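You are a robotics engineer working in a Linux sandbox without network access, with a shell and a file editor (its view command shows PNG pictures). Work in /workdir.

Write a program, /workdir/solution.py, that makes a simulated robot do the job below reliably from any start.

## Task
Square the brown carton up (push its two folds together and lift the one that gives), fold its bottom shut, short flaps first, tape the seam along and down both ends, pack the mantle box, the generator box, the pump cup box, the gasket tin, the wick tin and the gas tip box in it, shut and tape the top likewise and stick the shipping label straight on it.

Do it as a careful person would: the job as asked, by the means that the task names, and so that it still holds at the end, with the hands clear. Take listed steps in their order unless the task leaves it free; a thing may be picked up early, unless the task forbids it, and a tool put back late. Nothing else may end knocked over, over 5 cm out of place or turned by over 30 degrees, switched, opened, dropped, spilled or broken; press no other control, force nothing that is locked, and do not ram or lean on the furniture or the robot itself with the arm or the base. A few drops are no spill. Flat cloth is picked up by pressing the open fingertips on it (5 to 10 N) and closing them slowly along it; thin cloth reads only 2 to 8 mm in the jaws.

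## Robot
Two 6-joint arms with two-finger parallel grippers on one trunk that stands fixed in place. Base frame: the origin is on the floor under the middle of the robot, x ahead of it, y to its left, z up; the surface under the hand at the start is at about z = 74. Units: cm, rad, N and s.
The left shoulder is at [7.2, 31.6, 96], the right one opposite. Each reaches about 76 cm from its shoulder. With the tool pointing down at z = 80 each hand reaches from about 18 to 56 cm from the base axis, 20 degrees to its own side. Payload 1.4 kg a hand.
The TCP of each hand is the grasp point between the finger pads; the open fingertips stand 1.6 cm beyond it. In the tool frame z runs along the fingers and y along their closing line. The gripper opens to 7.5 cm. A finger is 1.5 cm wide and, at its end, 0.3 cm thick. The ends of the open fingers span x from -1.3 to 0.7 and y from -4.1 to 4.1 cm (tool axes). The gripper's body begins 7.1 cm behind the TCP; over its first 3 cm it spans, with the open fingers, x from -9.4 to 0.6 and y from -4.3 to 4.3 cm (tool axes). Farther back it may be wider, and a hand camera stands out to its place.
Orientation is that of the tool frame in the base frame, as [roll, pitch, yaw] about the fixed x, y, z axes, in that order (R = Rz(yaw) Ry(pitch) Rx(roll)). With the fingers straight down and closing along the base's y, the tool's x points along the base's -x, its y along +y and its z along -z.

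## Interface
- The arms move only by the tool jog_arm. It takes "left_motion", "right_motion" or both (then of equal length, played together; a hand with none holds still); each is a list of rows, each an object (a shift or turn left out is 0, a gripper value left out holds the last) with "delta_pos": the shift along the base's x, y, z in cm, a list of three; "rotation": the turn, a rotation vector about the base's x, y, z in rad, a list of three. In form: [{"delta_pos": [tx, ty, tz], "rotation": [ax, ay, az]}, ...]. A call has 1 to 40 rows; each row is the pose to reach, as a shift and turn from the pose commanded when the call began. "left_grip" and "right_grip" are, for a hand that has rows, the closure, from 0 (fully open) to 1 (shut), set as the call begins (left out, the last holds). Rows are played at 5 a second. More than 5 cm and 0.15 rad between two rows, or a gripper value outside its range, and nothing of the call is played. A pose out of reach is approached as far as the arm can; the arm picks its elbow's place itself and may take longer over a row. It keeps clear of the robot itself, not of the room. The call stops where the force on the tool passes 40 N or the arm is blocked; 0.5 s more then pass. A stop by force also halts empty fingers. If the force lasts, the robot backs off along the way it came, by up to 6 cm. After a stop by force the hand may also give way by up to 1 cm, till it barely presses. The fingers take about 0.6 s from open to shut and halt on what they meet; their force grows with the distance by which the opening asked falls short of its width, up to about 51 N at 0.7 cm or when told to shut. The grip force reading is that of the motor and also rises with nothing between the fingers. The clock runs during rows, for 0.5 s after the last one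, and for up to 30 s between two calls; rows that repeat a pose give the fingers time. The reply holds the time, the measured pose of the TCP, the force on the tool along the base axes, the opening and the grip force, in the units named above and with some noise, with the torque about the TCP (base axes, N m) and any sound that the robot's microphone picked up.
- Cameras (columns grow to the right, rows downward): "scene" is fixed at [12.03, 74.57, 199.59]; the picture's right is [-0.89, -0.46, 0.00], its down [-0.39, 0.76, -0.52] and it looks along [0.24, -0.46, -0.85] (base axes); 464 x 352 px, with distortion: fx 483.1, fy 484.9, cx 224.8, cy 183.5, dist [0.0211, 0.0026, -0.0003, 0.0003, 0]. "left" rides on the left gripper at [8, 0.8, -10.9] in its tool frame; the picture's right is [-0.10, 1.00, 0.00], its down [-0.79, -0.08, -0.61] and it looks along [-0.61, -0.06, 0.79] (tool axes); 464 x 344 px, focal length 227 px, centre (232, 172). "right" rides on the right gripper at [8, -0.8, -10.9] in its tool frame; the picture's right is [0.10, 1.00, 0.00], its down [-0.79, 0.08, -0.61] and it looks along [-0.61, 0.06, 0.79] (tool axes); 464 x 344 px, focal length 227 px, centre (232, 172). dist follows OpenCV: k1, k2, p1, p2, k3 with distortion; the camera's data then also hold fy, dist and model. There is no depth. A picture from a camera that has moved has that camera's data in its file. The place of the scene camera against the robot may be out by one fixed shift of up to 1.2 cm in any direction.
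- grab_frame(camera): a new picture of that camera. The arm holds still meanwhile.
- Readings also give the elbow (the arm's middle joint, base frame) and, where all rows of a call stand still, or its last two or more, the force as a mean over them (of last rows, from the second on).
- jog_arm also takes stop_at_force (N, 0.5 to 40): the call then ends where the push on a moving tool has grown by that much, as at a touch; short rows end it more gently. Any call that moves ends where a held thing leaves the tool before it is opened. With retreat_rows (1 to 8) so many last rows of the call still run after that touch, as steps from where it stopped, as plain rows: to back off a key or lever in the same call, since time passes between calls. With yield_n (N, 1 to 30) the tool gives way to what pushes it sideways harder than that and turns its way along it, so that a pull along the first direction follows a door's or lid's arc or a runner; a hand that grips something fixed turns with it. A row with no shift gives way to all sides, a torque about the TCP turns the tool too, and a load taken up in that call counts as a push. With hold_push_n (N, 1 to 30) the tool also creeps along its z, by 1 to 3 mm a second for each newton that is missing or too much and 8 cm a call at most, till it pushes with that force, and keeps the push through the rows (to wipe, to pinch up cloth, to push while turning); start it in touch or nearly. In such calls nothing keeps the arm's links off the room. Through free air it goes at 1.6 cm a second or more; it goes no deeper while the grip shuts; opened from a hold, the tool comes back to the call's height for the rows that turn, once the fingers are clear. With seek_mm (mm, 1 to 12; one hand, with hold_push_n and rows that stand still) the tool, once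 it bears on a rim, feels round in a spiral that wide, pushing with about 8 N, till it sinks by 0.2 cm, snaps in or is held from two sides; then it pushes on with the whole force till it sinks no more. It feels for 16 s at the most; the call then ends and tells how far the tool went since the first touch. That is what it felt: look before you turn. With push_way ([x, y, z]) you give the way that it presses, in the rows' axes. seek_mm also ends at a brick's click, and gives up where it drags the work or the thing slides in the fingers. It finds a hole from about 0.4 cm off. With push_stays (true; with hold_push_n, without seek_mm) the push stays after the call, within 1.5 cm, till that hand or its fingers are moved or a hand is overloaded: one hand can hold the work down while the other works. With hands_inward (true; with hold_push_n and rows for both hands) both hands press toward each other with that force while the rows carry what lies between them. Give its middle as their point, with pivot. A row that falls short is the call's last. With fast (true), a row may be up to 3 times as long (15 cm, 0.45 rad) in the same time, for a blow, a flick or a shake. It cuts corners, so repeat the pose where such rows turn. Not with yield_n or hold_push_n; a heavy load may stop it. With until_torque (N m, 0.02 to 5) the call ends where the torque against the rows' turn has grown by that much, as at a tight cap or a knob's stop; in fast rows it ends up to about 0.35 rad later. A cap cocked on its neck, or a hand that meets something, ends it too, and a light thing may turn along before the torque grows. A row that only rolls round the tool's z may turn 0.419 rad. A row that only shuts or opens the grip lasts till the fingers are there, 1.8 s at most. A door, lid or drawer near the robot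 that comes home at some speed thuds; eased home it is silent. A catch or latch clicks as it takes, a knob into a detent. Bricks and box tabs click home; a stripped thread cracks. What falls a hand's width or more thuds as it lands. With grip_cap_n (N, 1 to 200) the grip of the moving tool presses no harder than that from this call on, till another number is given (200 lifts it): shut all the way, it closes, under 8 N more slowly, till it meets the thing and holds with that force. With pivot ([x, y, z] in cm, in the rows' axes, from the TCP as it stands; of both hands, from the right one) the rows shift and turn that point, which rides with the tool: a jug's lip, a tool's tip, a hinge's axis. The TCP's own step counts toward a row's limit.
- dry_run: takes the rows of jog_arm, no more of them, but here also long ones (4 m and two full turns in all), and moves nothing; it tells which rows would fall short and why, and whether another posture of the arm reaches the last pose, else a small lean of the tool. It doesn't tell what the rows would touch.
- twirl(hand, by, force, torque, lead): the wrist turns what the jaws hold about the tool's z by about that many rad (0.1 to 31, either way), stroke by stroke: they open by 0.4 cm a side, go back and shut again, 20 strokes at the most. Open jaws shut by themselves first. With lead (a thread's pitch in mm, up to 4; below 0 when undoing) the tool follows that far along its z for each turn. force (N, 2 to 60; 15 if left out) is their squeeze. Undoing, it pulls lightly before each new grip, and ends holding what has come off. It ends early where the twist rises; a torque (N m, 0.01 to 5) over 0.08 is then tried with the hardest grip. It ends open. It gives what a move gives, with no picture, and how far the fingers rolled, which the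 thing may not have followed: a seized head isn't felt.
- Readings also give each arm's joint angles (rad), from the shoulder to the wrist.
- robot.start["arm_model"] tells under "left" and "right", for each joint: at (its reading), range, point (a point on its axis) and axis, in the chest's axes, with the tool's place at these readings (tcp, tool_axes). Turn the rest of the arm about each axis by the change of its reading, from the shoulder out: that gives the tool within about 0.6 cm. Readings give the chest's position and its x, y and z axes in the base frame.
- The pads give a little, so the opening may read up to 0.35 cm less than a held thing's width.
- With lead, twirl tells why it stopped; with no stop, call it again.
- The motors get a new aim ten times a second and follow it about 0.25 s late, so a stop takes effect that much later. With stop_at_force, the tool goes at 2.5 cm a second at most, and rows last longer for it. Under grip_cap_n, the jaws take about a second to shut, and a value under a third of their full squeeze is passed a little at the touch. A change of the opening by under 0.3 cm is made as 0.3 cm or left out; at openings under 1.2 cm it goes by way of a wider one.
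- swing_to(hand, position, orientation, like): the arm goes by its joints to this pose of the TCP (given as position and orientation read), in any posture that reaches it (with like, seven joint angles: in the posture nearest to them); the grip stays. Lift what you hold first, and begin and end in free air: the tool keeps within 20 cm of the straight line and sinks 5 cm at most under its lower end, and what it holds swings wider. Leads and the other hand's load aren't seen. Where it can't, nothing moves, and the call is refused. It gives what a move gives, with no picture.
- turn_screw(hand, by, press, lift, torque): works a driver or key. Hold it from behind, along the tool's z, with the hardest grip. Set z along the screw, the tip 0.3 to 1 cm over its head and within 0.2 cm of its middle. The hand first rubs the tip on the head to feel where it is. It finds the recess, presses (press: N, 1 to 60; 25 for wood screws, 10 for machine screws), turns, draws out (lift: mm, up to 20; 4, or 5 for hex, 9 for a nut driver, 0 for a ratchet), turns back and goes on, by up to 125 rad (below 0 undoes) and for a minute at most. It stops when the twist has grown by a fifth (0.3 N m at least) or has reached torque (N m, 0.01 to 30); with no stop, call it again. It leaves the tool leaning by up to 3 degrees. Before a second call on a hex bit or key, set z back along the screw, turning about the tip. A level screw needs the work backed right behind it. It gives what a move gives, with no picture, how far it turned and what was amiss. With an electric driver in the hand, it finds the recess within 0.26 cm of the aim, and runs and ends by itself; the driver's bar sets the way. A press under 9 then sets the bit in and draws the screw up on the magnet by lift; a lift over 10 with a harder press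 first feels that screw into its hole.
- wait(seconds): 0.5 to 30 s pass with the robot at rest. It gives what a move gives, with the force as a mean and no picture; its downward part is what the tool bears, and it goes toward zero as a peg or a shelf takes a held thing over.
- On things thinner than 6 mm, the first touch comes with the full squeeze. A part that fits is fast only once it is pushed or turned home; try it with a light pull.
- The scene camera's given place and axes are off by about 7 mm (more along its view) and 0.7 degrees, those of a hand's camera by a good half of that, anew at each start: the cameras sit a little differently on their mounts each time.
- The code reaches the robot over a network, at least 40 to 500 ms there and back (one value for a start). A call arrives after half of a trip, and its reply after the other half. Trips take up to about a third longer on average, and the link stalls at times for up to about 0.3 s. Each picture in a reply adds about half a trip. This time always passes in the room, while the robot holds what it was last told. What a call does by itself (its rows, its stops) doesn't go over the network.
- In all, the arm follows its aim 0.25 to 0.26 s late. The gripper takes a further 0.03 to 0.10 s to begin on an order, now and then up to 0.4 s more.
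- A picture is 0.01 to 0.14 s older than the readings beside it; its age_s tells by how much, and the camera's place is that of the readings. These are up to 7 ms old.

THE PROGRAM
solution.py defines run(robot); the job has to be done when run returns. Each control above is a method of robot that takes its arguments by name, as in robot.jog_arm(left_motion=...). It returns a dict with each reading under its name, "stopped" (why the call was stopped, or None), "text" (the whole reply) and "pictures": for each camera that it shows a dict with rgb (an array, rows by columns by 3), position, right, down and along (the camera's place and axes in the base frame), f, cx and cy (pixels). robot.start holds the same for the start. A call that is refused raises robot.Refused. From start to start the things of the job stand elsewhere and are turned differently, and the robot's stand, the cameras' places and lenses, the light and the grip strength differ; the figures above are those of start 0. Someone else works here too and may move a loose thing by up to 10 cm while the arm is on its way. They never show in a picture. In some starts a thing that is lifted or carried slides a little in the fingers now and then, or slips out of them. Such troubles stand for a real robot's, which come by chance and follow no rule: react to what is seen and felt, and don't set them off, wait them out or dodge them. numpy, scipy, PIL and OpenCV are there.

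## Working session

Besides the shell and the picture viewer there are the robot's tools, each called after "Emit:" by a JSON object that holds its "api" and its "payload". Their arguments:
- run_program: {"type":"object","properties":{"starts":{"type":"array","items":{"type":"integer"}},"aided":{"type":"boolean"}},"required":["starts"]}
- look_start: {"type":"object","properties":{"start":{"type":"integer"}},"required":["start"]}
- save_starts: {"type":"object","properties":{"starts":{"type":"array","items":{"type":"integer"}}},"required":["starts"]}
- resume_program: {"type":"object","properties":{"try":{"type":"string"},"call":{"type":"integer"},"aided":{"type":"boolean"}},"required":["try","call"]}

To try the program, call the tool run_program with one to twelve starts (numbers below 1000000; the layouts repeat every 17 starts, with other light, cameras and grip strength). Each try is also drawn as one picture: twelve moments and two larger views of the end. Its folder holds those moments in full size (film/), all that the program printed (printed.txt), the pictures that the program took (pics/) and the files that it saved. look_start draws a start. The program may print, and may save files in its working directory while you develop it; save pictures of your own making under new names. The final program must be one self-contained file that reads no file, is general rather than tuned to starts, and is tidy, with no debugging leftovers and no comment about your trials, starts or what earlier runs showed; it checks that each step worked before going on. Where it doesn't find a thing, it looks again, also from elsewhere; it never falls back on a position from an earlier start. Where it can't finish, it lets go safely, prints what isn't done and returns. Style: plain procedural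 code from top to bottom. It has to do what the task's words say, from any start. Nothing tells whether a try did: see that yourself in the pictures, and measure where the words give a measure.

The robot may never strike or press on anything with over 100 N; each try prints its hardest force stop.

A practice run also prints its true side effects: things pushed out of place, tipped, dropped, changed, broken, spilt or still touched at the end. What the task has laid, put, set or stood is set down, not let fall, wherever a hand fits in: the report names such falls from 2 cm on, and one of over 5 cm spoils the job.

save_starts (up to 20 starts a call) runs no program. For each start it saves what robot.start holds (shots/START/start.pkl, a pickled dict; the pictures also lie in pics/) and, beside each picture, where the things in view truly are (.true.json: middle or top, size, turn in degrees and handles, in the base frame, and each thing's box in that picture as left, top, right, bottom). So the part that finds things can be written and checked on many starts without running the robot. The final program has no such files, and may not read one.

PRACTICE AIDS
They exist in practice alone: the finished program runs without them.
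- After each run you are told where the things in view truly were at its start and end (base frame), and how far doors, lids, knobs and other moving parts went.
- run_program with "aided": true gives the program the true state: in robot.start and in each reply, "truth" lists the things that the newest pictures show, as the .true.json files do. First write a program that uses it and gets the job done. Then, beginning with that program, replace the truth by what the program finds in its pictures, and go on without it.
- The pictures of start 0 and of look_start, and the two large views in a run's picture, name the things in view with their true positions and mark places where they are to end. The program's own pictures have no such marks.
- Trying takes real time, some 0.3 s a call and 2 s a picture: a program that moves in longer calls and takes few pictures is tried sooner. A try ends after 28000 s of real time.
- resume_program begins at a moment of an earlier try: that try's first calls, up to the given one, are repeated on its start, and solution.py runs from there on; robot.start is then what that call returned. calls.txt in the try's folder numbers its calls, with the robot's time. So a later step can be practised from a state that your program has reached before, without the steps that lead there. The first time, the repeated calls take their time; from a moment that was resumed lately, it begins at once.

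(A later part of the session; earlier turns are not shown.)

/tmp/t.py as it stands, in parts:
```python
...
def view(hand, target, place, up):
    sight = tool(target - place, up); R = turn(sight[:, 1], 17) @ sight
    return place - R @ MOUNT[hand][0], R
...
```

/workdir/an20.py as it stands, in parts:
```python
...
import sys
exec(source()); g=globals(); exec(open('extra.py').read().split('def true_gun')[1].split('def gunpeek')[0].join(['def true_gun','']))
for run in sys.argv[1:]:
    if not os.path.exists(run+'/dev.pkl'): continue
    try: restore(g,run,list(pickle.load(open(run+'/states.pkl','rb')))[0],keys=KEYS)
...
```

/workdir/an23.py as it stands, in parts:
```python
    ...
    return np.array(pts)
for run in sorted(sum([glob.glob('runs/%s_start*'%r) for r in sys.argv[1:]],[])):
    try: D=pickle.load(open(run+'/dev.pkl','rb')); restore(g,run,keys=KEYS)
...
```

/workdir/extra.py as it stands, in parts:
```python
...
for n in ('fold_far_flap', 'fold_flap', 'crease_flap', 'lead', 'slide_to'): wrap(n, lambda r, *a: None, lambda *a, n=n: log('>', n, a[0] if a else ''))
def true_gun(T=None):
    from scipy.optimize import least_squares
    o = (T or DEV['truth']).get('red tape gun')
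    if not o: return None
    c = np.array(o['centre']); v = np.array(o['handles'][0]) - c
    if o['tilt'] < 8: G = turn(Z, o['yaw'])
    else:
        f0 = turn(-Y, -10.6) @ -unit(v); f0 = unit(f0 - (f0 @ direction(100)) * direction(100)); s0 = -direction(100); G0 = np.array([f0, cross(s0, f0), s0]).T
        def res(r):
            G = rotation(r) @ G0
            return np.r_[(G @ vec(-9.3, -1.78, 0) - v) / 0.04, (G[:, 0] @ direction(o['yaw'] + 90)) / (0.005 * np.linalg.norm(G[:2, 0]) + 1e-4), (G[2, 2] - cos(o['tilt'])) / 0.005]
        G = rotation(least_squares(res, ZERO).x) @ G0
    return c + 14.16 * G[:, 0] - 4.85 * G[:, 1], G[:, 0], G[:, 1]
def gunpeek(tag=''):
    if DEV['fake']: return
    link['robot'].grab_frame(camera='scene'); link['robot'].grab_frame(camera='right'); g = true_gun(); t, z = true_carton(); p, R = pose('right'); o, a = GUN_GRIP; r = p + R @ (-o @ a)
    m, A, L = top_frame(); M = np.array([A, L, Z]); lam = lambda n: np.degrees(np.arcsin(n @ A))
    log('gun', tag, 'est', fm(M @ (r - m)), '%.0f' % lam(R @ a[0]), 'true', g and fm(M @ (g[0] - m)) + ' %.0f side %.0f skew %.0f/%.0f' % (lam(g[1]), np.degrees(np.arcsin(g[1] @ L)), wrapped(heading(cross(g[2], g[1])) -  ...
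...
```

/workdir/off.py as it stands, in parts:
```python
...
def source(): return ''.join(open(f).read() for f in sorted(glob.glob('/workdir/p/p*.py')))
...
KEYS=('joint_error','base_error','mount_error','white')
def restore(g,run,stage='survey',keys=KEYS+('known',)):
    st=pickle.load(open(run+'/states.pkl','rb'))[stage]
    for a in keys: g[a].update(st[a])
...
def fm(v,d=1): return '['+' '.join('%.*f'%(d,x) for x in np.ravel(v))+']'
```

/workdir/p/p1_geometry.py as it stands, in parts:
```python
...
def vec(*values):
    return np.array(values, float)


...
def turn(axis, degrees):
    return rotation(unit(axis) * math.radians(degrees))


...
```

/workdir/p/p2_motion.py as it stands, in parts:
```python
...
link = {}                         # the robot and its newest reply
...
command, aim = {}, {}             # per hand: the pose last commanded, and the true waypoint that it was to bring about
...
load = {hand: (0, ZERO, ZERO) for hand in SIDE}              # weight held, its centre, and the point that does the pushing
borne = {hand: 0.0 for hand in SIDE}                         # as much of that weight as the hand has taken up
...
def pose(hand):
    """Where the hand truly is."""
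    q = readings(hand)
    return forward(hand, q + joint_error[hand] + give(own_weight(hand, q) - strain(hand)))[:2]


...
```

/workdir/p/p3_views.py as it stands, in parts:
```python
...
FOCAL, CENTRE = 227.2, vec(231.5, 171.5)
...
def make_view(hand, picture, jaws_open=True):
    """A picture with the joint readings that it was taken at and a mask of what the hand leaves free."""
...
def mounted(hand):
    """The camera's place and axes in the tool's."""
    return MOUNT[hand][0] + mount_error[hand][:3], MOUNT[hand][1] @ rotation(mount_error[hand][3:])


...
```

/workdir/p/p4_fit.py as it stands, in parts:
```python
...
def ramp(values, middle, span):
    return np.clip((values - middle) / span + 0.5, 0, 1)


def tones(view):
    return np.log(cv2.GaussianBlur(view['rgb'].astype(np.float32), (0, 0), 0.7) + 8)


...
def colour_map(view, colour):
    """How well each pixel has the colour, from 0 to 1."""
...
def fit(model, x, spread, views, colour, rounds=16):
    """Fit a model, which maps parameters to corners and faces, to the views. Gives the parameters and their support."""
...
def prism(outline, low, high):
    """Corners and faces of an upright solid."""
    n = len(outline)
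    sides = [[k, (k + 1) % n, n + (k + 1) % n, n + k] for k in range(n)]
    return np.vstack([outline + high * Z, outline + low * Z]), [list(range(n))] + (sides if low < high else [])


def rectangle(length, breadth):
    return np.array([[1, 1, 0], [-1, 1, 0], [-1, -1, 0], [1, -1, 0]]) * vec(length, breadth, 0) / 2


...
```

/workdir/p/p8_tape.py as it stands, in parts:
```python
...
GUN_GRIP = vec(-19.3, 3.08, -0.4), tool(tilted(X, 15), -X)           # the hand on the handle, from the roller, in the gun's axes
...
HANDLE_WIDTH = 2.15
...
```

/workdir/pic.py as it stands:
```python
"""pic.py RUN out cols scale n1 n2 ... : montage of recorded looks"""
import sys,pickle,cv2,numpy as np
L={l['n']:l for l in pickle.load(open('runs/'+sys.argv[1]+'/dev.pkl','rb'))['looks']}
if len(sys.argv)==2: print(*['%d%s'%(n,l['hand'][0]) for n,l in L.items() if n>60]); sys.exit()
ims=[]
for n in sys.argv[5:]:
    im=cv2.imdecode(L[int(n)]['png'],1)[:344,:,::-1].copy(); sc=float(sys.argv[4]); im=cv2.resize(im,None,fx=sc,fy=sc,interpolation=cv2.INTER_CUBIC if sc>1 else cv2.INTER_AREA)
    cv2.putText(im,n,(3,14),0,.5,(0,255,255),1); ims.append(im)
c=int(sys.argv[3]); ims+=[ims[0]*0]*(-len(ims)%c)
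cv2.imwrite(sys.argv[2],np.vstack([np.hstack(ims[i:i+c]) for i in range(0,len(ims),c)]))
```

Emit:
{"api": "run_program", "payload": {"starts": [11,12,13,14,15,16], "aided": true}}

```text
start 11: the program ran to its end; ended at 522 s after 226 calls; force stops 0; side effects: none; picture: runs/138_start11/film.png
truly, at the start (base frame, cm): brown carton middle [39.3, 12.0, 74.2], turned -90.0 degrees; mantle box middle [55.1, 34.8, 76.7], turned -161.0 degrees; brown carton inside top [34.9, 12.0, 81.8], turned -90.0 degrees; generator box middle [46.9, 54.6, 76.4], turned -161.0 degrees; pump cup box middle [45.3, 31.0, 76.6], turned -157.0 degrees; gasket tin middle [51.8, 44.7, 76.4], turned -161.0 degrees; wick tin middle [41.5, 40.8, 76.8], turned -157.0 degrees; gas tip box middle [36.6, 50.7, 76.5], turned -156.0 degrees; shipping label middle [47.4, -41.4, 82.7], turned -89.0 degrees; brown carton back bottom flap middle [30.3, -3.0, 75.1], turned to 0.0 degrees (shut 90.0, open 0.0); brown carton front bottom flap middle [30.4, 12.0, 74.2], turned to 0.0 degrees (shut 90.0, open 0.0); brown carton left bottom flap middle [30.9, 15.5, 74.8], turned to 0.0 degrees (shut 90.0, open 0.0); brown carton back wall middle [39.2, -3.0, 75.1], turned to 178.0 degrees (shut 90.0, open 0.0); brown carton left wall middle [39.4, 15.5, 74.8], turned to 2.0 degrees (shut 90.0, open 0.0); brown carton back top flap middle [48.1, -3.1, 75.1], turned to 0.0 degrees (shut 90.0, open 0.0); brown carton front top flap middle [48.2, 11.9, 74.2], turned to 0.0 degrees (shut 90.0, open 0.0)
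truly, at the end (base frame, cm): brown carton middle [38.4, 2.2, 86.6], turned -168.0 degrees; mantle box middle [55.1, 34.8, 76.7], turned -161.0 degrees; brown carton inside top [40.0, -5.3, 91.1], turned -168.0 degrees; generator box middle [46.9, 54.6, 76.4], turned -161.0 degrees; pump cup box middle [45.3, 31.0, 76.6], turned -157.0 degrees; gasket tin middle [51.8, 44.7, 76.4], turned -161.0 degrees; wick tin middle [41.5, 40.8, 76.8], turned -157.0 degrees; gas tip box middle [36.6, 50.7, 76.5], turned -156.0 degrees; shipping label middle [47.4, -41.4, 82.7], turned -89.0 degrees; brown carton back bottom flap middle [40.9, -9.0, 91.7], turned to 90.4 degrees (shut 90.0, open 0.0); brown carton right bottom flap middle [32.8, -6.8, 91.2], turned to 91.8 degrees (shut 90.0, open 0.0); brown carton back wall middle [41.7, -12.8, 86.6], turned to 90.0 degrees (shut 90.0, open 0.0); brown carton right wall middle [29.1, -7.6, 86.6], turned to 90.0 degrees (shut 90.0, open 0.0); brown carton front bottom flap middle [39.2, -1.5, 91.7], turned to 90.4 degrees (shut 90.0, open 0.0); red tape gun middle [46.6, -25.9, 78.1], turned 1.0 degrees; brown carton back top flap middle [41.7, -12.8, 77.8], turned to -0.3 degrees (shut 90.0, open 0.0)
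truly, parts that move: brown carton back bottom flap turns from 90 (shut) to 0 (open) degrees: 0 at the start, -11.2 to 90.4 on the way, 90.4 at the end; brown carton front bottom flap turns from 90 (shut) to 0 (open) degrees: 0 at the start, -0.8 to 90.5 on the way, 90.4 at the end; brown carton left bottom flap turns from 90 (shut) to 0 (open) degrees: 0 at the start, 0 to 165.9 on the way, 91.9 at the end; brown carton back wall turns from 90 (shut) to 0 (open) degrees: 178 at the start, 45 to 178 on the way, 90 at the end; brown carton left wall turns from 90 (shut) to 0 (open) degrees: 2 at the start, 2 to 135 on the way, 90 at the end; brown carton back top flap turns from 90 (shut) to 0 (open) degrees: 0 at the start, -1.2 to 8.6 on the way, -0.3 at the end; brown carton front top flap turns from 90 (shut) to 0 (open) degrees: 0 at the start, -0.7 to 4.4 on the way, 1 at the end; brown carton left top flap turns from 90 (shut) to 0 (open) degrees: 0 at the start, -1.3 to 0 on the way, -1 at the end
FAILED tape_seam 212 Trouble('a pose is out of reach') move:343 < go:349 < roll:1412 < w:5 < start_tape:1428

start 12: the program ran to its end; ended at 613 s after 237 calls; force stops 0; side effects: none; picture: runs/138_start12/film.png
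truly, at the start (base frame, cm): brown carton middle [48.1, 15.7, 74.2], turned -61.0 degrees; mantle box middle [52.2, 62.1, 76.7], turned -33.0 degrees; brown carton inside top [44.3, 13.5, 81.8], turned -61.0 degrees; generator box middle [41.5, 43.4, 76.4], turned -33.0 degrees; pump cup box middle [61.2, 56.7, 76.6], turned -29.0 degrees; gasket tin middle [46.3, 53.3, 76.4], turned -33.0 degrees; wick tin middle [55.8, 47.7, 76.8], turned -29.0 degrees; gas tip box middle [51.0, 37.7, 76.5], turned -28.0 degrees; shipping label middle [50.8, -36.5, 82.7], turned -86.0 degrees; brown carton left bottom flap middle [39.0, 14.6, 74.8], turned to 0.0 degrees (shut 90.0, open 0.0); brown carton front bottom flap middle [40.4, 11.3, 74.2], turned to 0.0 degrees (shut 90.0, open 0.0); brown carton back bottom flap middle [47.7, -1.8, 75.1], turned to 0.0 degrees (shut 90.0, open 0.0); brown carton left wall middle [46.4, 18.7, 74.8], turned to 2.0 degrees (shut 90.0, open 0.0); brown carton back wall middle [55.5, 2.6, 75.1], turned to 178.0 degrees (shut 90.0, open 0.0); brown carton left top flap middle [53.8, 22.9, 74.8], turned to 0.0 degrees (shut 90.0, open 0.0); red tape gun middle [49.1, -21.1, 78.1], turned 4.0 degrees
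truly, at the end (base frame, cm): brown carton middle [39.2, 7.1, 86.6], turned -168.0 degrees; mantle box middle [52.2, 62.1, 76.7], turned -33.0 degrees; brown carton inside top [40.8, -0.4, 91.1], turned -168.0 degrees; generator box middle [41.5, 43.4, 76.4], turned -33.0 degrees; pump cup box middle [61.2, 56.7, 76.6], turned -29.0 degrees; gasket tin middle [46.3, 53.3, 76.4], turned -33.0 degrees; wick tin middle [55.8, 47.7, 76.8], turned -29.0 degrees; gas tip box middle [51.0, 37.7, 76.5], turned -28.0 degrees; shipping label middle [50.8, -36.5, 82.7], turned -86.0 degrees; brown carton back wall middle [42.5, -7.9, 86.6], turned to 90.0 degrees (shut 90.0, open 0.0); brown carton back bottom flap middle [41.7, -4.2, 91.7], turned to 90.3 degrees (shut 90.0, open 0.0); brown carton right bottom flap middle [33.6, -1.9, 91.3], turned to 90.4 degrees (shut 90.0, open 0.0); brown carton front bottom flap middle [40.0, 3.4, 91.7], turned to 90.4 degrees (shut 90.0, open 0.0); brown carton right wall middle [29.9, -2.8, 86.6], turned to 90.0 degrees (shut 90.0, open 0.0); label feeder middle [53.4, -36.3, 78.9], turned -86.0 degrees; brown carton back top flap middle [42.5, -7.9, 77.8], turned to -0.3 degrees (shut 90.0, open 0.0)
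truly, parts that move: brown carton left bottom flap turns from 90 (shut) to 0 (open) degrees: 0 at the start, 0 to 172 on the way, 90.8 at the end; brown carton front bottom flap turns from 90 (shut) to 0 (open) degrees: 0 at the start, -0.9 to 90.4 on the way, 90.4 at the end; brown carton back bottom flap turns from 90 (shut) to 0 (open) degrees: 0 at the start, -11.9 to 90.4 on the way, 90.3 at the end; brown carton left wall turns from 90 (shut) to 0 (open) degrees: 2 at the start, 2 to 135 on the way, 90 at the end; brown carton back wall turns from 90 (shut) to 0 (open) degrees: 178 at the start, 45 to 178 on the way, 90 at the end; brown carton left top flap turns from 90 (shut) to 0 (open) degrees: 0 at the start, -1.3 to 0 on the way, -1 at the end; brown carton front top flap turns from 90 (shut) to 0 (open) degrees: 0 at the start, -0.7 to 6.5 on the way, 1.8 at the end; brown carton back top flap turns from 90 (shut) to 0 (open) degrees: 0 at the start, -1.6 to 5.3 on the way, -0.3 at the end
FAILED tape_seam 223 Trouble('a pose is out of reach') move:343 < go:349 < roll:1412 < w:5 < start_tape:1428

start 13: the program ran to its end; ended at 728 s after 292 calls; force stops 0; side effects: none; picture: runs/138_start13/film.png
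truly, at the start (base frame, cm): brown carton middle [50.5, 2.5, 74.2], turned -98.0 degrees; mantle box middle [62.1, 28.3, 76.7], turned -161.0 degrees; brown carton inside top [46.0, 3.1, 81.8], turned -98.0 degrees; generator box middle [53.9, 48.1, 76.4], turned -161.0 degrees; pump cup box middle [52.3, 24.5, 76.6], turned -157.0 degrees; gasket tin middle [58.8, 38.2, 76.4], turned -161.0 degrees; wick tin middle [48.5, 34.3, 76.8], turned -157.0 degrees; gas tip box middle [43.6, 44.2, 76.5], turned -156.0 degrees; shipping label middle [50.7, -50.2, 82.7], turned -86.0 degrees; brown carton back bottom flap middle [39.6, -11.2, 75.1], turned to 0.0 degrees (shut 90.0, open 0.0); brown carton front bottom flap middle [41.6, 3.7, 74.2], turned to 0.0 degrees (shut 90.0, open 0.0); brown carton left bottom flap middle [42.5, 7.1, 74.8], turned to 0.0 degrees (shut 90.0, open 0.0); brown carton back wall middle [48.4, -12.4, 75.1], turned to 178.0 degrees (shut 90.0, open 0.0); copper reserve cap middle [42.5, 61.2, 76.1], turned -90.0 degrees; brown carton left wall middle [50.9, 6.0, 74.8], turned to 2.0 degrees (shut 90.0, open 0.0); black outer flame cap middle [51.0, 61.2, 76.4], turned -90.0 degrees
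truly, at the end (base frame, cm): brown carton middle [40.2, 3.9, 86.6], turned -170.0 degrees; mantle box middle [62.1, 28.3, 76.7], turned -161.0 degrees; brown carton inside top [41.6, -3.6, 91.1], turned -170.0 degrees; generator box middle [53.9, 48.1, 76.4], turned -161.0 degrees; pump cup box middle [52.3, 24.5, 76.6], turned -157.0 degrees; gasket tin middle [58.8, 38.2, 76.4], turned -161.0 degrees; wick tin middle [48.5, 34.3, 76.8], turned -157.0 degrees; gas tip box middle [43.6, 44.2, 76.5], turned -156.0 degrees; shipping label middle [50.7, -50.2, 82.7], turned -86.0 degrees; brown carton back bottom flap middle [42.3, -7.4, 91.7], turned to 90.3 degrees (shut 90.0, open 0.0); brown carton back wall middle [43.0, -11.2, 86.6], turned to 89.8 degrees (shut 90.0, open 0.0); brown carton right bottom flap middle [34.3, -5.0, 91.3], turned to 90.0 degrees (shut 90.0, open 0.0); brown carton right wall middle [30.6, -5.7, 86.6], turned to 90.2 degrees (shut 90.0, open 0.0); brown carton front bottom flap middle [40.9, 0.1, 91.7], turned to 90.3 degrees (shut 90.0, open 0.0); brown carton back top flap middle [43.0, -11.3, 77.8], turned to -1.0 degrees (shut 90.0, open 0.0); red tape gun middle [49.6, -34.9, 78.1], turned 3.0 degrees
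truly, parts that move: brown carton back bottom flap turns from 90 (shut) to 0 (open) degrees: 0 at the start, -11.5 to 90.3 on the way, 90.3 at the end; brown carton front bottom flap turns from 90 (shut) to 0 (open) degrees: 0 at the start, -1.5 to 90.3 on the way, 90.3 at the end; brown carton left bottom flap turns from 90 (shut) to 0 (open) degrees: 0 at the start, 0 to 167.5 on the way, 90 at the end; brown carton back wall turns from 90 (shut) to 0 (open) degrees: 178 at the start, 45 to 178 on the way, 89.8 at the end; brown carton left wall turns from 90 (shut) to 0 (open) degrees: 2 at the start, 2 to 135 on the way, 90.3 at the end; brown carton back top flap turns from 90 (shut) to 0 (open) degrees: 0 at the start, -1.2 to 7.2 on the way, -1 at the end; brown carton right wall turns from 90 (shut) to 0 (open) degrees: 2 at the start, 2 to 90.6 on the way, 90.2 at the end; brown carton left top flap turns from 90 (shut) to 0 (open) degrees: 0 at the start, -1.5 to 0 on the way, -1 at the end
FAILED tape_seam 278 Trouble('a pose is out of reach') move:343 < go:349 < roll:1412 < w:5 < start_tape:1428

start 14: the program ran to its end; ended at 748 s after 289 calls; force stops 0; side effects: none; picture: runs/138_start14/film.png
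truly, at the start (base frame, cm): mantle box middle [47.7, 54.4, 76.7], turned -23.0 degrees; brown carton inside top [41.0, 11.0, 81.8], turned -95.0 degrees; generator box middle [40.4, 34.1, 76.4], turned -23.0 degrees; pump cup box middle [57.5, 50.6, 76.6], turned -19.0 degrees; gasket tin middle [43.4, 44.8, 76.4], turned -23.0 degrees; wick tin middle [53.7, 40.8, 76.8], turned -19.0 degrees; gas tip box middle [50.7, 30.2, 76.5], turned -18.0 degrees; shipping label middle [49.1, -43.0, 82.7], turned -91.0 degrees; brown carton back bottom flap middle [35.3, -3.6, 75.1], turned to 0.0 degrees (shut 90.0, open 0.0); brown carton front bottom flap middle [36.6, 11.4, 74.2], turned to 0.0 degrees (shut 90.0, open 0.0); brown carton left bottom flap middle [37.3, 14.8, 74.8], turned to 0.0 degrees (shut 90.0, open 0.0); brown carton back wall middle [44.1, -4.4, 75.1], turned to 178.0 degrees (shut 90.0, open 0.0); brown carton left wall middle [45.8, 14.1, 74.8], turned to 2.0 degrees (shut 90.0, open 0.0); brown carton back top flap middle [53.0, -5.1, 75.1], turned to 0.0 degrees (shut 90.0, open 0.0); brown carton front top flap middle [54.3, 9.8, 74.2], turned to 0.0 degrees (shut 90.0, open 0.0); brown carton left top flap middle [54.2, 13.3, 74.8], turned to 0.0 degrees (shut 90.0, open 0.0)
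truly, at the end (base frame, cm): brown carton middle [40.6, 4.1, 86.6], turned -170.0 degrees; mantle box middle [47.7, 54.4, 76.7], turned -23.0 degrees; brown carton inside top [41.9, -3.5, 91.1], turned -170.0 degrees; generator box middle [40.4, 34.1, 76.4], turned -23.0 degrees; pump cup box middle [57.5, 50.6, 76.6], turned -19.0 degrees; gasket tin middle [43.4, 44.8, 76.4], turned -23.0 degrees; wick tin middle [53.7, 40.8, 76.8], turned -19.0 degrees; gas tip box middle [50.7, 30.2, 76.5], turned -18.0 degrees; shipping label middle [49.1, -43.0, 82.7], turned -91.0 degrees; brown carton back bottom flap middle [42.7, -7.3, 91.7], turned to 90.3 degrees (shut 90.0, open 0.0); brown carton right bottom flap middle [34.7, -4.7, 91.3], turned to 90.0 degrees (shut 90.0, open 0.0); brown carton back wall middle [43.4, -11.0, 86.6], turned to 89.2 degrees (shut 90.0, open 0.0); brown carton right wall middle [30.9, -5.4, 86.6], turned to 90.8 degrees (shut 90.0, open 0.0); brown carton front bottom flap middle [41.2, 0.3, 91.7], turned to 90.3 degrees (shut 90.0, open 0.0); red tape gun middle [49.9, -27.8, 78.1], turned -2.0 degrees; brown carton back top flap middle [43.4, -11.1, 77.8], turned to -0.3 degrees (shut 90.0, open 0.0)
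truly, parts that move: brown carton back bottom flap turns from 90 (shut) to 0 (open) degrees: 0 at the start, -11.8 to 90.3 on the way, 90.3 at the end; brown carton front bottom flap turns from 90 (shut) to 0 (open) degrees: 0 at the start, -1.5 to 90.3 on the way, 90.3 at the end; brown carton left bottom flap turns from 90 (shut) to 0 (open) degrees: 0 at the start, 0 to 165.4 on the way, 90 at the end; brown carton back wall turns from 90 (shut) to 0 (open) degrees: 178 at the start, 45 to 178 on the way, 89.2 at the end; brown carton left wall turns from 90 (shut) to 0 (open) degrees: 2 at the start, 2 to 135 on the way, 90.8 at the end; brown carton back top flap turns from 90 (shut) to 0 (open) degrees: 0 at the start, -1.3 to 5.9 on the way, -0.3 at the end; brown carton front top flap turns from 90 (shut) to 0 (open) degrees: 0 at the start, -0.3 to 4.1 on the way, 1.7 at the end; brown carton left top flap turns from 90 (shut) to 0 (open) degrees: 0 at the start, -1.4 to 0 on the way, -1.1 at the end
FAILED tape_seam 275 Trouble('a pose is out of reach') move:343 < go:349 < roll:1412 < w:5 < start_tape:1428

start 15: the program ran to its end; ended at 525 s after 199 calls; force stops 0; side effects: none; picture: runs/138_start15/film.png
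truly, at the start (base frame, cm): brown carton middle [47.0, 9.8, 74.2], turned -90.0 degrees; mantle box middle [51.4, 33.1, 76.7], turned 177.0 degrees; brown carton inside top [42.5, 9.8, 81.8], turned -90.0 degrees; generator box middle [51.1, 54.6, 76.4], turned 178.0 degrees; pump cup box middle [40.9, 33.2, 76.6], turned -178.0 degrees; gasket tin middle [52.0, 43.6, 76.4], turned 177.0 degrees; wick tin middle [41.0, 43.7, 76.8], turned -178.0 degrees; gas tip box middle [40.1, 54.7, 76.5], turned -178.0 degrees; shipping label middle [51.0, -41.5, 82.7], turned -90.0 degrees; brown carton back bottom flap middle [38.1, -5.2, 75.1], turned to 0.0 degrees (shut 90.0, open 0.0); brown carton front bottom flap middle [38.1, 9.8, 74.2], turned to 0.0 degrees (shut 90.0, open 0.0); brown carton left bottom flap middle [38.5, 13.3, 74.8], turned to 0.0 degrees (shut 90.0, open 0.0); brown carton back wall middle [47.0, -5.2, 75.1], turned to 178.0 degrees (shut 90.0, open 0.0); brown carton left wall middle [47.0, 13.3, 74.8], turned to 2.0 degrees (shut 90.0, open 0.0); brown carton back top flap middle [55.9, -5.2, 75.1], turned to 0.0 degrees (shut 90.0, open 0.0); copper reserve cap middle [42.5, 71.2, 76.1], turned -90.0 degrees
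truly, at the end (base frame, cm): brown carton middle [43.2, 0.6, 86.6], turned -143.0 degrees; mantle box middle [51.4, 33.1, 76.7], turned 177.0 degrees; brown carton inside top [47.8, -5.5, 91.1], turned -143.0 degrees; generator box middle [51.1, 54.6, 76.4], turned 178.0 degrees; pump cup box middle [40.9, 33.2, 76.6], turned -178.0 degrees; gasket tin middle [52.0, 43.6, 76.4], turned 177.0 degrees; wick tin middle [41.0, 43.7, 76.8], turned -178.0 degrees; gas tip box middle [40.1, 54.7, 76.5], turned -178.0 degrees; shipping label middle [51.0, -41.5, 82.7], turned -90.0 degrees; brown carton right wall middle [39.0, -12.2, 86.6], turned to 90.9 degrees (shut 90.0, open 0.0); brown carton right bottom flap middle [42.0, -9.8, 91.4], turned to 89.2 degrees (shut 90.0, open 0.0); brown carton back bottom flap middle [50.8, -9.0, 94.0], turned to 52.5 degrees (shut 90.0, open 0.0); brown carton right top flap middle [39.1, -12.1, 78.2], turned to 0.9 degrees (shut 90.0, open 0.0); brown carton front bottom flap middle [45.0, -1.8, 94.0], turned to 53.2 degrees (shut 90.0, open 0.0); brown carton back wall middle [52.7, -11.4, 86.6], turned to 89.1 degrees (shut 90.0, open 0.0); red tape gun middle [50.7, -26.1, 78.1], turned -1.0 degrees
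truly, parts that move: brown carton back bottom flap turns from 90 (shut) to 0 (open) degrees: 0 at the start, -11.9 to 90.3 on the way, 52.5 at the end; brown carton front bottom flap turns from 90 (shut) to 0 (open) degrees: 0 at the start, -0.8 to 90.3 on the way, 53.2 at the end; brown carton left bottom flap turns from 90 (shut) to 0 (open) degrees: 0 at the start, 0 to 160.3 on the way, 88.5 at the end; brown carton back wall turns from 90 (shut) to 0 (open) degrees: 178 at the start, 45 to 178 on the way, 89.1 at the end; brown carton left wall turns from 90 (shut) to 0 (open) degrees: 2 at the start, 2 to 135 on the way, 91.7 at the end; brown carton back top flap turns from 90 (shut) to 0 (open) degrees: 0 at the start, -1.2 to 5.1 on the way, 0.9 at the end; brown carton right bottom flap turns from 90 (shut) to 0 (open) degrees: -0 at the start, -1.8 to 162.9 on the way, 89.2 at the end; brown carton left top flap turns from 90 (shut) to 0 (open) degrees: 0 at the start, -1.6 to 0 on the way, -1.1 at the end
FAILED tape_seam 185 Trouble('the tape is not cut') lay_tape:1458 < tape_seam:1489

start 16: the program ran to its end; ended at 745 s after 302 calls; force stops 0; side effects: none; picture: runs/138_start16/film.png
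truly, at the start (base frame, cm): brown carton middle [40.2, -0.7, 74.2], turned -91.0 degrees; mantle box middle [56.8, 30.3, 76.7], turned -96.0 degrees; brown carton inside top [35.7, -0.7, 81.8], turned -91.0 degrees; generator box middle [35.3, 31.3, 76.4], turned -96.0 degrees; pump cup box middle [56.0, 19.8, 76.6], turned -92.0 degrees; gasket tin middle [46.3, 31.5, 76.4], turned -96.0 degrees; wick tin middle [45.6, 20.5, 76.8], turned -92.0 degrees; gas tip box middle [34.5, 20.3, 76.5], turned -91.0 degrees; brown carton back bottom flap middle [31.0, -15.6, 75.1], turned to 0.0 degrees (shut 90.0, open 0.0); brown carton front bottom flap middle [31.3, -0.6, 74.2], turned to 0.0 degrees (shut 90.0, open 0.0); brown carton left bottom flap middle [31.7, 2.9, 74.8], turned to 0.0 degrees (shut 90.0, open 0.0); order board middle [45.5, 26.0, 74.6], turned -94.0 degrees; brown carton back wall middle [39.9, -15.7, 75.1], turned to 178.0 degrees (shut 90.0, open 0.0); brown carton left wall middle [40.2, 2.8, 74.8], turned to 2.0 degrees (shut 90.0, open 0.0); brown carton back top flap middle [48.8, -15.9, 75.1], turned to 0.0 degrees (shut 90.0, open 0.0); brown carton left top flap middle [48.7, 2.6, 74.8], turned to 0.0 degrees (shut 90.0, open 0.0)
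truly, at the end (base frame, cm): brown carton middle [42.6, 4.0, 86.6], turned -170.0 degrees; mantle box middle [56.8, 30.3, 76.7], turned -96.0 degrees; brown carton inside top [43.9, -3.5, 91.1], turned -170.0 degrees; generator box middle [35.3, 31.3, 76.4], turned -96.0 degrees; gasket tin middle [46.3, 31.5, 76.4], turned -96.0 degrees; shipping label middle [41.4, -51.7, 82.7], turned -92.0 degrees; brown carton right bottom flap middle [36.7, -4.8, 91.3], turned to 90.0 degrees (shut 90.0, open 0.0); brown carton back bottom flap middle [44.6, -7.3, 91.7], turned to 90.3 degrees (shut 90.0, open 0.0); brown carton back wall middle [45.3, -11.1, 86.6], turned to 89.8 degrees (shut 90.0, open 0.0); brown carton right wall middle [32.9, -5.5, 86.6], turned to 90.2 degrees (shut 90.0, open 0.0); red tape gun middle [43.5, -36.7, 78.1], turned -3.0 degrees; order board middle [45.5, 26.0, 74.6], turned -94.0 degrees; brown carton front bottom flap middle [43.2, 0.3, 91.7], turned to 90.3 degrees (shut 90.0, open 0.0); brown carton back top flap middle [45.3, -11.2, 77.8], turned to -1.0 degrees (shut 90.0, open 0.0); packing tool board middle [42.2, -43.2, 74.6], turned -92.0 degrees; brown carton right top flap middle [33.0, -5.5, 78.2], turned to 1.0 degrees (shut 90.0, open 0.0)
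truly, parts that move: brown carton back bottom flap turns from 90 (shut) to 0 (open) degrees: 0 at the start, -11.7 to 90.3 on the way, 90.3 at the end; brown carton front bottom flap turns from 90 (shut) to 0 (open) degrees: 0 at the start, -0.5 to 90.3 on the way, 90.3 at the end; brown carton left bottom flap turns from 90 (shut) to 0 (open) degrees: 0 at the start, 0 to 164.9 on the way, 90 at the end; brown carton back wall turns from 90 (shut) to 0 (open) degrees: 178 at the start, 45 to 178 on the way, 89.8 at the end; brown carton left wall turns from 90 (shut) to 0 (open) degrees: 2 at the start, 2 to 135 on the way, 90.2 at the end; brown carton back top flap turns from 90 (shut) to 0 (open) degrees: 0 at the start, -1.2 to 5.7 on the way, -1 at the end; brown carton left top flap turns from 90 (shut) to 0 (open) degrees: 0 at the start, -1.6 to 0 on the way, -1.1 at the end; brown carton front top flap turns from 90 (shut) to 0 (open) degrees: 0 at the start, -0.3 to 4.4 on the way, 0 at the end
FAILED tape_seam 286 Trouble('a pose is out of reach') move:343 < go:349 < roll:1412 < w:5 < start_tape:1428
```

```bash
cd /workdir; for s in 11 12 13 14 15 16; do echo "== $s"; sed -n '/-- tape_seam/,$p' runs/138_start$s/log.txt | grep -v "gun at\|inhand\|gun \[-2.5\|gun \[9" | sed 's/skew.*F/F/; s/\[12.7 -5.2 5.0\]//; s/carton.*true/carton/' | cut -c1-110 | head -22; done
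```

```text
== 11
148 -- tape_seam
163 held 0.77
166 shift [-0.3 1.5 0.2]
169 gun rip est [14.0 -1.1 -4.4] 8 true [13.6 -0.9 -3.9] 8 side 2 F [-5 -1 -0] [39.3 -7.5] [13 0 92 91 90 90]
170 heard rip
175 !  heard: snap
181 heard rip
182 heard rip rip snap
194 carton [40.5 -7.0] [14 0 92 92 90 90] z86.6
209 held 0.71
212 shift [-0.2 1.1 0.2]
212 FAILED Trouble('a pose is out of reach')
== 12
148 -- tape_seam
162 held 0.60
165 shift [-0.3 1.3 0.2]
168 gun rip est [13.4 -1.0 -4.7] 7 true [13.0 -0.6 -4.3] 8 side 2 F [-7 -2 0] [39.8 -2.1] [14 0 91 91 90 90]
169 heard rip rip
180 heard rip rip
181 heard rip rip snap
193 carton [41.4 -2.5] [18 0 91 90 90 90] z86.6
197 tape [84 76 73 75 80 56 52 -0 -0]
200 carton [41.4 -2.5] [18 0 91 90 90 90] z86.6
200 > slide_to [39.   -2.75 14.  ]
207 carton [41.3 -2.0] [14 0 91 90 90 90] z86.6
220 held 0.66
223 shift [-0.8 3.7 0.5]
223 FAILED Trouble('a pose is out of reach')
== 13
148 -- tape_seam
163 held 0.74
166 shift [-0.2 0.9 0.1]
169 gun rip est [13.2 -0.6 -4.2] 7 true [12.8 -0.6 -3.9] 8 side 1 F [-6 -1 -0] [39.7 -7.0] [12 0 90 90 90 90]
170 heard rip rip
181 heard rip rip
182 heard rip rip snap
194 carton [41.3 -7.0] [14 0 90 90 90 90] z86.6
198 tape [83 79 75 72 77 69 67 -0 -0]
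201 carton [41.3 -7.0] [14 0 90 90 90 90] z86.6
201 > slide_to [39. -6. 12.]
208 carton [41.1 -5.8] [12 0 nan 90 90 90] z86.6
223 held 0.71
226 shift [-0.3 1.3 0.1]
229 gun rip est [13.3 -1.1 -4.9] 7 true [13.0 -1.1 -4.6] 8 side 1 F [-7 -2 1] [41.2 -6.0] [12 0 90 90 90 90]
230 heard rip rip
235 !  heard: snap
241 heard
242 heard rip snap
254 carton [42.7 -6.3] [17 0 90 90 90 90] z86.6
254 > slide_to [39. -6. 12.]
261 carton [42.5 -5.3] [12 0 nan 90 90 90] z86.6
== 14
148 -- tape_seam
162 held 0.84
165 shift [-0.6 1.9 0.3]
168 gun rip est [12.9 -1.5 -4.5] 5 true [12.8 -0.3 -4.1] 7 side 5 F [-5 -1 -0] [39.6 -7.4] [13 1 90 90 90 90]
169 heard rip rip
180 heard rip rip
181 heard rip rip snap
193 carton [41.3 -7.5] [14 1 90 90 90 90] z86.6
197 tape [82 78 72 75 79 65 55 -0 0]
200 carton [41.3 -7.5] [14 1 90 90 90 90] z86.6
200 > slide_to [39. -6. 12.]
207 carton [40.8 -5.8] [12 1 nan 90 90 90] z86.6
222 held 0.82
225 shift [-0.5 1.4 0.1]
228 gun rip est [13.1 -1.0 -4.4] 6 true [13.0 -0.5 -4.4] 8 side 2 F [-6 -1 -0] [40.8 -5.7] [12 1 nan 90 90 90]
229 heard rip rip
240 !  heard: snap
240 heard snap
241 heard rip snap
252 carton [42.6 -5.9] [15 1 90 90 90 90] z86.6
252 > slide_to [39. -6. 12.]
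259 carton [42.6 -5.2] [12 1 nan 90 90 90] z86.6
== 15
148 -- tape_seam
163 held 0.73
166 shift [-0.4 1.6 0.2]
169 gun rip est [13.0 -1.2 -4.9] 6 true [12.7 -1.2 -4.5] 6 side 0 F [-9 -3 1] [39.2 -6.5] [15 -1 90 90 90 90]
170 heard rip rip
175 !  heard: snap
182 heard
183 heard
184 heard
185 FAILED Trouble('the tape is not cut')
== 16
148 -- tape_seam
163 held 0.58
166 shift [-0.4 1.6 0.2]
169 gun rip est [13.1 -1.3 -5.9] 5 true [12.6 -1.3 -5.8] 6 side 2 F [-5 -1 -0] [40.6 -6.7] [12 0 90 90 90 90]
170 heard rip rip
181 !  heard: snap
181 heard snap
182 heard rip snap
194 carton [42.4 -6.8] [15 0 nan 90 90 90] z86.6
194 > slide_to [40. -6. 12.]
201 carton [42.2 -5.7] [12 0 nan 90 90 90] z86.6
216 held 0.47
219 shift [-0.3 1.4 0.2]
222 gun rip est [13.3 -1.2 -5.6] 6 true [12.8 -1.3 -5.4] 7 side 0 F [-6 -1 0] [42.3 -5.8] [12 0 90 90 90 90]
223 heard rip rip
229 !  heard: snap
234 heard
235 heard rip snap
247 carton [44.0 -5.8] [16 0 90 90 90 90] z86.6
247 > slide_to [40. -6. 12.]
254 carton [44.3 -5.2] [12 0 nan 90 90 90] z86.6
254 > slide_to [40. -6. 12.]
```

```bash
cd /workdir; cat > an24.py <<'P'
from off import *
import sys,glob
exec(source()); g=globals(); s=open("extra.py").read(); exec(s[s.index("def true_gun"):s.index("def gunpeek")])
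def gauge(view,W,top,sp):
    offset,axes=GUN_GRIP
    c,f=prism(rectangle(12.6,W)+vec(-22.85,3.08,0),top,top); c=(c-offset)@axes
    x,sc=fit(lambda x:(c@turn(Y,x[0]).T+x[1:],f),[0,0,0,0],[5,0.1,0.15,sp],[dict(view,camera=mounted('right'))],'red')
    r=-offset@axes
    return (axes@(turn(Y,x[0])@r+x[1:]-r))[2],x[0],x[3]
data=[]; OPT=[(2.15,t,sp) for t in (0.3,1.0,1.4) for sp in (0.35,0.8)]
for run in sorted(sum([glob.glob('runs/%s_start*'%r) for r in sys.argv[1:]],[])):
    try: D=pickle.load(open(run+'/dev.pkl','rb')); restore(g,run,keys=KEYS)
    except Exception as e: continue
    S={l['n']:l for l in D['looks']}; LG={e[0]:e for e in D['log']}
    for l in D['looks']:
        if l['hand']=='right' and l['stage'].startswith('tape') and l['n']-1 in S and S[l['n']-1]['hand']=='scene' and l['n']-2 in LG:
            T=dict(S[l['n']-1]['truth'],**l['truth']); tg=true_gun(T)
            if not tg or LG[l['n']-2][4]['right'][2][2]<-1: continue
            n,st,r,cmd,a,H,*ld=LG[l['n']-2]; link['reply']=r; command.update(cmd); load.update(ld[0]); borne.update(ld[1]); p,R=pose('right')
            v=make_view('right',dict(l['cam'],rgb=cv2.imdecode(l['png'],1)),False)
            tr=GUN_GRIP[1]@R.T@(tg[0]-p)+GUN_GRIP[0]; o=[gauge(v,*k) for k in OPT]
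            data.append([k[0] for k in o]+[tr[2]]); print(run[5:],l['n'],fm(data[-1]),fm(o[3][1:],2))
d=np.array(data); e=d[:,-1:]-d[:,:-1]; print(e.mean(0),e.std(0)); print([np.polyfit(d[:,k],d[:,-1],1) for k in range(len(OPT))])
P
time python3 an24.py 132 136 138 | tail -36; python3 pic.py 138_start13 t0.png 3 0.9 193 196 197; python3 an20.py runs/138_* | cut -c1-170
```

```text
132_start1 158 [-2.7 -2.6 -2.3 -2.6 -2.1 -2.8 -2.4] [6.73 0.26]
132_start1 163 [-2.8 -2.3 -2.5 -2.8 -2.3 -2.6 -2.2] [7.31 0.37]
132_start1 168 [-2.7 -2.3 -2.0 -2.9 -2.2 -2.3 -2.2] [7.41 0.38]
132_start3 166 [-1.9 -1.1 -1.1 -1.1 -1.1 -1.4 0.2] [3.47 -0.09]
132_start6 166 [-0.6 -0.4 -0.7 -0.8 -0.4 -0.6 -0.2] [3.48 -0.34]
132_start6 420 [-1.7 0.0 -1.0 -0.8 -0.7 -0.9 -0.2] [3.77 -0.52]
132_start8 166 [-1.0 -0.8 -0.6 -1.2 -0.6 -1.4 0.3] [2.93 0.20]
132_start8 377 [-1.5 -0.8 -0.8 -1.3 -0.4 -1.2 0.6] [3.83 0.03]
136_start1 159 [-1.9 -1.4 -1.7 -1.4 -1.5 -1.7 -0.8] [4.74 -0.26]
136_start1 391 [-2.3 -1.2 -1.8 -1.9 -1.6 -1.9 -0.9] [6.30 -0.27]
136_start10 166 [-0.8 -1.2 -0.5 -0.9 -0.4 -1.4 -0.3] [2.04 0.26]
136_start10 388 [-1.1 -1.0 -1.0 -1.2 -0.3 -0.8 -0.4] [3.11 0.15]
136_start11 168 [-2.9 -2.2 -2.2 -2.4 -2.2 -2.5 -1.5] [7.12 -0.05]
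136_start11 390 [-2.6 -2.0 -2.6 -2.6 -2.7 -2.7 -2.3] [8.11 -0.17]
136_start11 425 [-1.2 -0.9 -1.0 -1.4 -0.6 -2.0 -0.3] [3.24 0.35]
136_start3 168 [-1.6 -1.6 -1.1 -1.6 -1.4 -1.7 0.1] [4.29 0.15]
136_start7 200 [-0.4 -0.1 -0.7 -0.7 -0.4 -1.0 -0.3] [2.20 -0.09]
136_start7 441 [-1.7 -1.1 -1.5 -1.4 -1.6 -1.8 -1.4] [5.11 -0.36]
136_start7 486 [-0.9 -0.1 -0.7 -0.6 -0.3 -0.6 -0.1] [2.61 -0.28]
136_start9 168 [-1.7 -1.2 -1.1 -1.5 -1.2 -1.8 -0.3] [3.92 0.12]
136_start9 381 [-1.6 -0.9 -1.0 -1.6 -0.8 -1.3 -0.1] [4.29 0.16]
138_start11 169 [-1.4 -1.4 -1.1 -1.4 -0.7 -1.8 -0.1] [3.49 0.25]
138_start12 168 [-1.0 -0.9 -0.8 -1.3 -1.0 -1.7 -0.4] [3.18 0.23]
138_start13 169 [-0.9 -0.9 -0.8 -1.2 -0.6 -1.3 0.1] [2.70 0.27]
138_start13 229 [-1.1 -0.5 -1.0 -1.3 -0.7 -1.0 0.1] [3.45 0.11]
138_start14 168 [-2.3 -1.9 -2.0 -2.0 -1.6 -2.3 -1.2] [6.17 -0.05]
138_start14 228 [-1.5 -1.4 -1.2 -1.4 -0.8 -1.5 -0.5] [3.89 0.07]
138_start15 169 [-1.6 -1.4 -1.1 -1.3 -1.1 -1.3 0.1] [3.60 0.08]
138_start16 169 [-2.0 -0.6 -1.1 -0.4 -0.8 -0.7 -0.1] [2.53 -0.53]
138_start16 222 [-1.3 -0.3 -0.7 -0.8 -0.7 -1.2 0.1] [3.37 -0.30]
[1.08 0.59 0.71 0.9  0.54 1.02] [0.56 0.54 0.39 0.47 0.42 0.5 ]
[array([0.91, 0.93]), array([0.91, 0.49]), array([1.25, 1.02]), array([1.05, 0.98]), array([1.06, 0.6 ]), array([1.07, 1.13])]

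138_start11m 13: aim -1.6 est -1.2 true -1.1 side 1 | 9: aim -1.6 est -2.0 true -1.6 side -1 | -2: aim -1.8 est -2.7 true -2.4 side -2
138_start12m 13: aim -1.5 est -1.1 true -0.7 side 2 | 8: aim -1.3 est -1.1 true -0.8 side 1 | -3: aim -1.3 est -1.1 true -0.7 side 1
138_start13m 13: aim -0.4 est -0.0 true -0.1 side 1 | 9: aim -0.3 est -0.5 true -0.5 side -1 | -3: aim -0.5 est -0.5 true -0.4 side 0
138_start13m 13: aim -0.8 est -0.6 true -0.7 side 1 | 9: aim -1.0 est -1.2 true -1.3 side 0 | -2: aim -1.6 est -1.7 true -1.9 side 2
138_start14m 13: aim -2.0 est -1.5 true -0.3 side 5 | 9: aim -2.0 est -1.8 true -0.5 side 4 | -3: aim -1.9 est -1.6 true -0.4 side 4
138_start14m 13: aim -1.7 est -1.3 true -0.8 side 3 | 9: aim -1.8 est -1.4 true -1.1 side 2 | -2: aim -2.2 est -2.1 true -1.7 side 2
138_start15m 13: aim -1.4 est -1.0 true -1.0 side 0 | 8: aim -1.4 est -1.6 true -1.7 side -1 | -3: aim -2.0 est -2.2 true -2.3 side -0
138_start16m 13: aim -1.2 est -0.9 true -0.8 side 2 | 9: aim -1.2 est -1.0 true -1.2 side 1 | -2: aim -1.4 est -1.5 true -1.6 side 1
138_start16m 13: aim -1.3 est -1.0 true -1.1 side 1 | 9: aim -1.4 est -1.1 true -1.2 side 1 | -2: aim -1.8 est -1.9 true -1.9 side 2
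real	0m23.779s
user	0m22.848s
sys	0m0.539s
Traceback (most recent call last):
  File "/workdir/pic.py", line 7, in <module>
    im=cv2.imdecode(L[int(n)]['png'],1)[:344,:,::-1].copy(); sc=float(sys.argv[4]); im=cv2.resize(im,None,fx=sc,fy=sc,interpolation=cv2.INTER_CUBIC if sc>1 else cv2.INTER_AREA)
                    ~^^^^^^^^
KeyError: 197
```

View /workdir/t0.png

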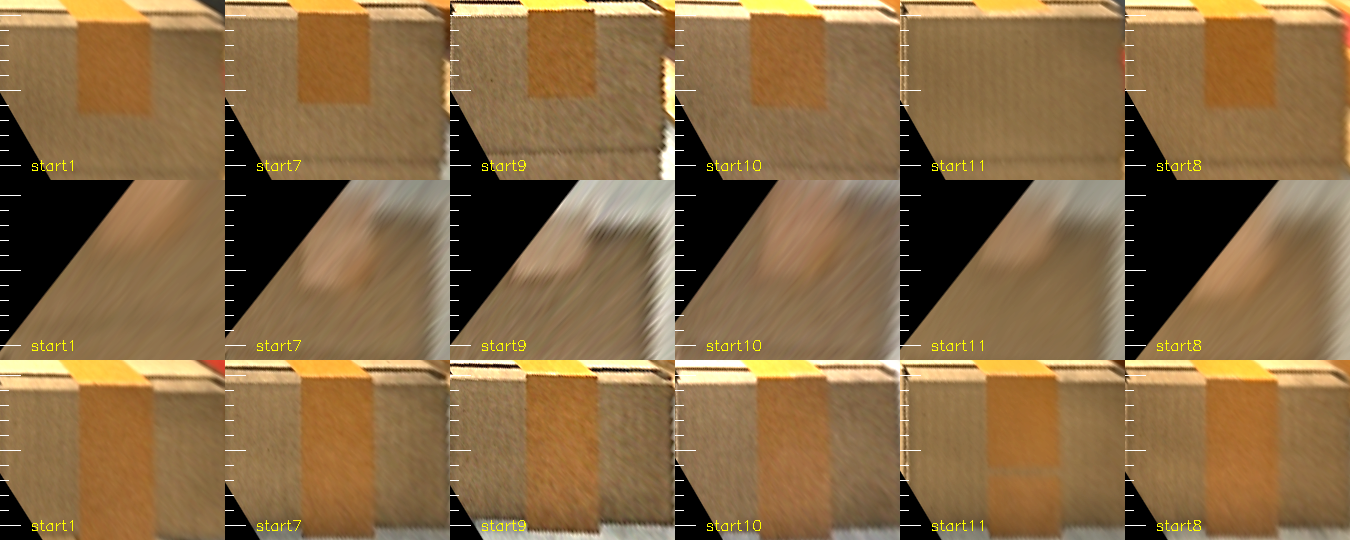

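```bash
cd /workdir; cat > an23.py <<'P'
from off import *
import sys,glob
exec(source()); g=globals(); s=open("extra.py").read(); exec(s[s.index("def true_gun"):s.index("def gunpeek")])
def handle(view,kind):
    place,axes=mounted('right'); rows=np.arange(4,140,3); rgb=view['rgb'].astype(float)
    red=colour_map(view,'red') if kind==0 else (rgb[...,0]-2*rgb[...,1]+rgb[...,2])/(rgb.sum(2)+20) if kind==1 else -np.diff(tones(view))@[1,-1.]
    red=red[rows]
    if kind: red=ramp(red,0.5*np.median(red[:,230:245]),0.5*np.median(red[:,230:245]))
    right=np.minimum.accumulate(red[:,238:],axis=1).sum(1); left=np.minimum.accumulate(red[:,237::-1],axis=1).sum(1)
    if kind==0: 
        right=(np.cumprod(red[:,238:]>0.1,axis=1)*red[:,238:]).sum(1); left=(np.cumprod(red[:,237::-1]>0.1,axis=1)*red[:,237::-1]).sum(1)
    return place+(np.c_[237.5+(right-left)/2-CENTRE[0],rows-CENTRE[1],np.full(len(rows),FOCAL)]*HANDLE_WIDTH/np.maximum(left+right,1)[:,None])@axes.T
data=[]; names=[]
for run in sorted(sum([glob.glob('runs/%s_start*'%r) for r in sys.argv[1:]],[])):
    try: D=pickle.load(open(run+'/dev.pkl','rb')); restore(g,run,keys=KEYS)
    except Exception as e: continue
    S={l['n']:l for l in D['looks']}; LG={e[0]:e for e in D['log']}
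    for l in D['looks']:
        if l['hand']=='right' and l['stage'].startswith('tape') and l['n']-1 in S and S[l['n']-1]['hand']=='scene' and l['n']-2 in LG:
            T=dict(S[l['n']-1]['truth'],**l['truth']); tg=true_gun(T)
            if not tg or LG[l['n']-2][4]['right'][2][2]<-1: continue
            n,st,r,cmd,a,H,*ld=LG[l['n']-2]; link['reply']=r; command.update(cmd); load.update(ld[0]); borne.update(ld[1]); p,R=pose('right')
            v=make_view('right',dict(l['cam'],rgb=cv2.imdecode(l['png'],1)),False); o=[]
            for kind in range(3):
                P=handle(v,kind)@GUN_GRIP[1].T; h=len(P)//2
                k=np.median((P[h:2*h,2]-P[:h,2])/(P[h:2*h,0]-P[:h,0])); c=np.median(P[:,2]-k*P[:,0]); o+=[19.3*k,c]
            tr=GUN_GRIP[1]@R.T@(tg[0]-p)+GUN_GRIP[0]; data.append(o+[tr[2]]); names.append(run[5:])
d=np.array(data)
for k in range(3):
    e=d[:,-1]-d[:,2*k]-d[:,2*k+1]; A=np.c_[d[:,2*k:2*k+2],np.ones(len(d))]; w=np.linalg.lstsq(A,d[:,-1],rcond=None)[0]
    print(k,'bias %.2f sd %.2f'%(e.mean(),e.std()),w,'%.2f'%(A@w-d[:,-1]).std(),'\n  ',*['%s:%.1f'%(n[9:],x) for n,x in zip(names,e-e.mean())])
P
python3 an23.py 132 136 138; python3 pic.py 138_start13 | tr ' ' '\n' | grep -E '^(19|20)' | tr '\n' ' ';  python3 pic.py 138_start13 t0.png 3 0.9 194 196 198
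```

```text
0 bias -0.27 sd 0.50 [ 1.12 -0.03  1.36] 0.41 
   1:-0.6 1:-0.5 1:-0.3 3:0.9 6:-0.8 6:-0.4 8:-0.3 8:0.2 1:-0.6 1:-0.2 10:-0.1 10:-0.2 11:0.0 11:-0.4 11:0.3 3:0.9 7:-0.2 7:0.1 7:-0.4 9:0.5 9:1.2 11:0.7 12:0.3 13:0.9 13:-0.3 14:-0.1 14:-0.1 15:0.2 16:-0.4 16:-0.3
1 bias 1.43 sd 0.52 [0.99 0.08 2.08] 0.45 
   1:-0.2 1:-0.1 1:0.0 3:0.8 6:0.1 6:-0.6 8:0.1 8:-0.0 1:-0.0 1:-0.7 10:-0.5 10:-0.8 11:0.6 11:-0.3 11:-0.1 3:0.8 7:-0.3 7:-0.8 7:-0.9 9:0.7 9:0.7 11:0.7 12:0.2 13:0.5 13:0.2 14:-0.5 14:-0.6 15:-0.1 16:0.4 16:0.5
2 bias 1.64 sd 0.52 [ 1.01 -0.03  2.36] 0.43 
   1:-0.2 1:-0.1 1:-0.0 3:0.8 6:-0.4 6:-0.5 8:-0.2 8:-0.0 1:0.0 1:-0.5 10:-0.4 10:-0.8 11:0.5 11:-0.3 11:0.3 3:0.9 7:-0.5 7:-0.7 7:-0.8 9:0.6 9:1.1 11:0.9 12:0.3 13:0.5 13:0.1 14:-0.5 14:-0.4 15:-0.0 16:0.2 16:0.4
193l 194r 196l 198l 200l 201r 207l 208r 
```

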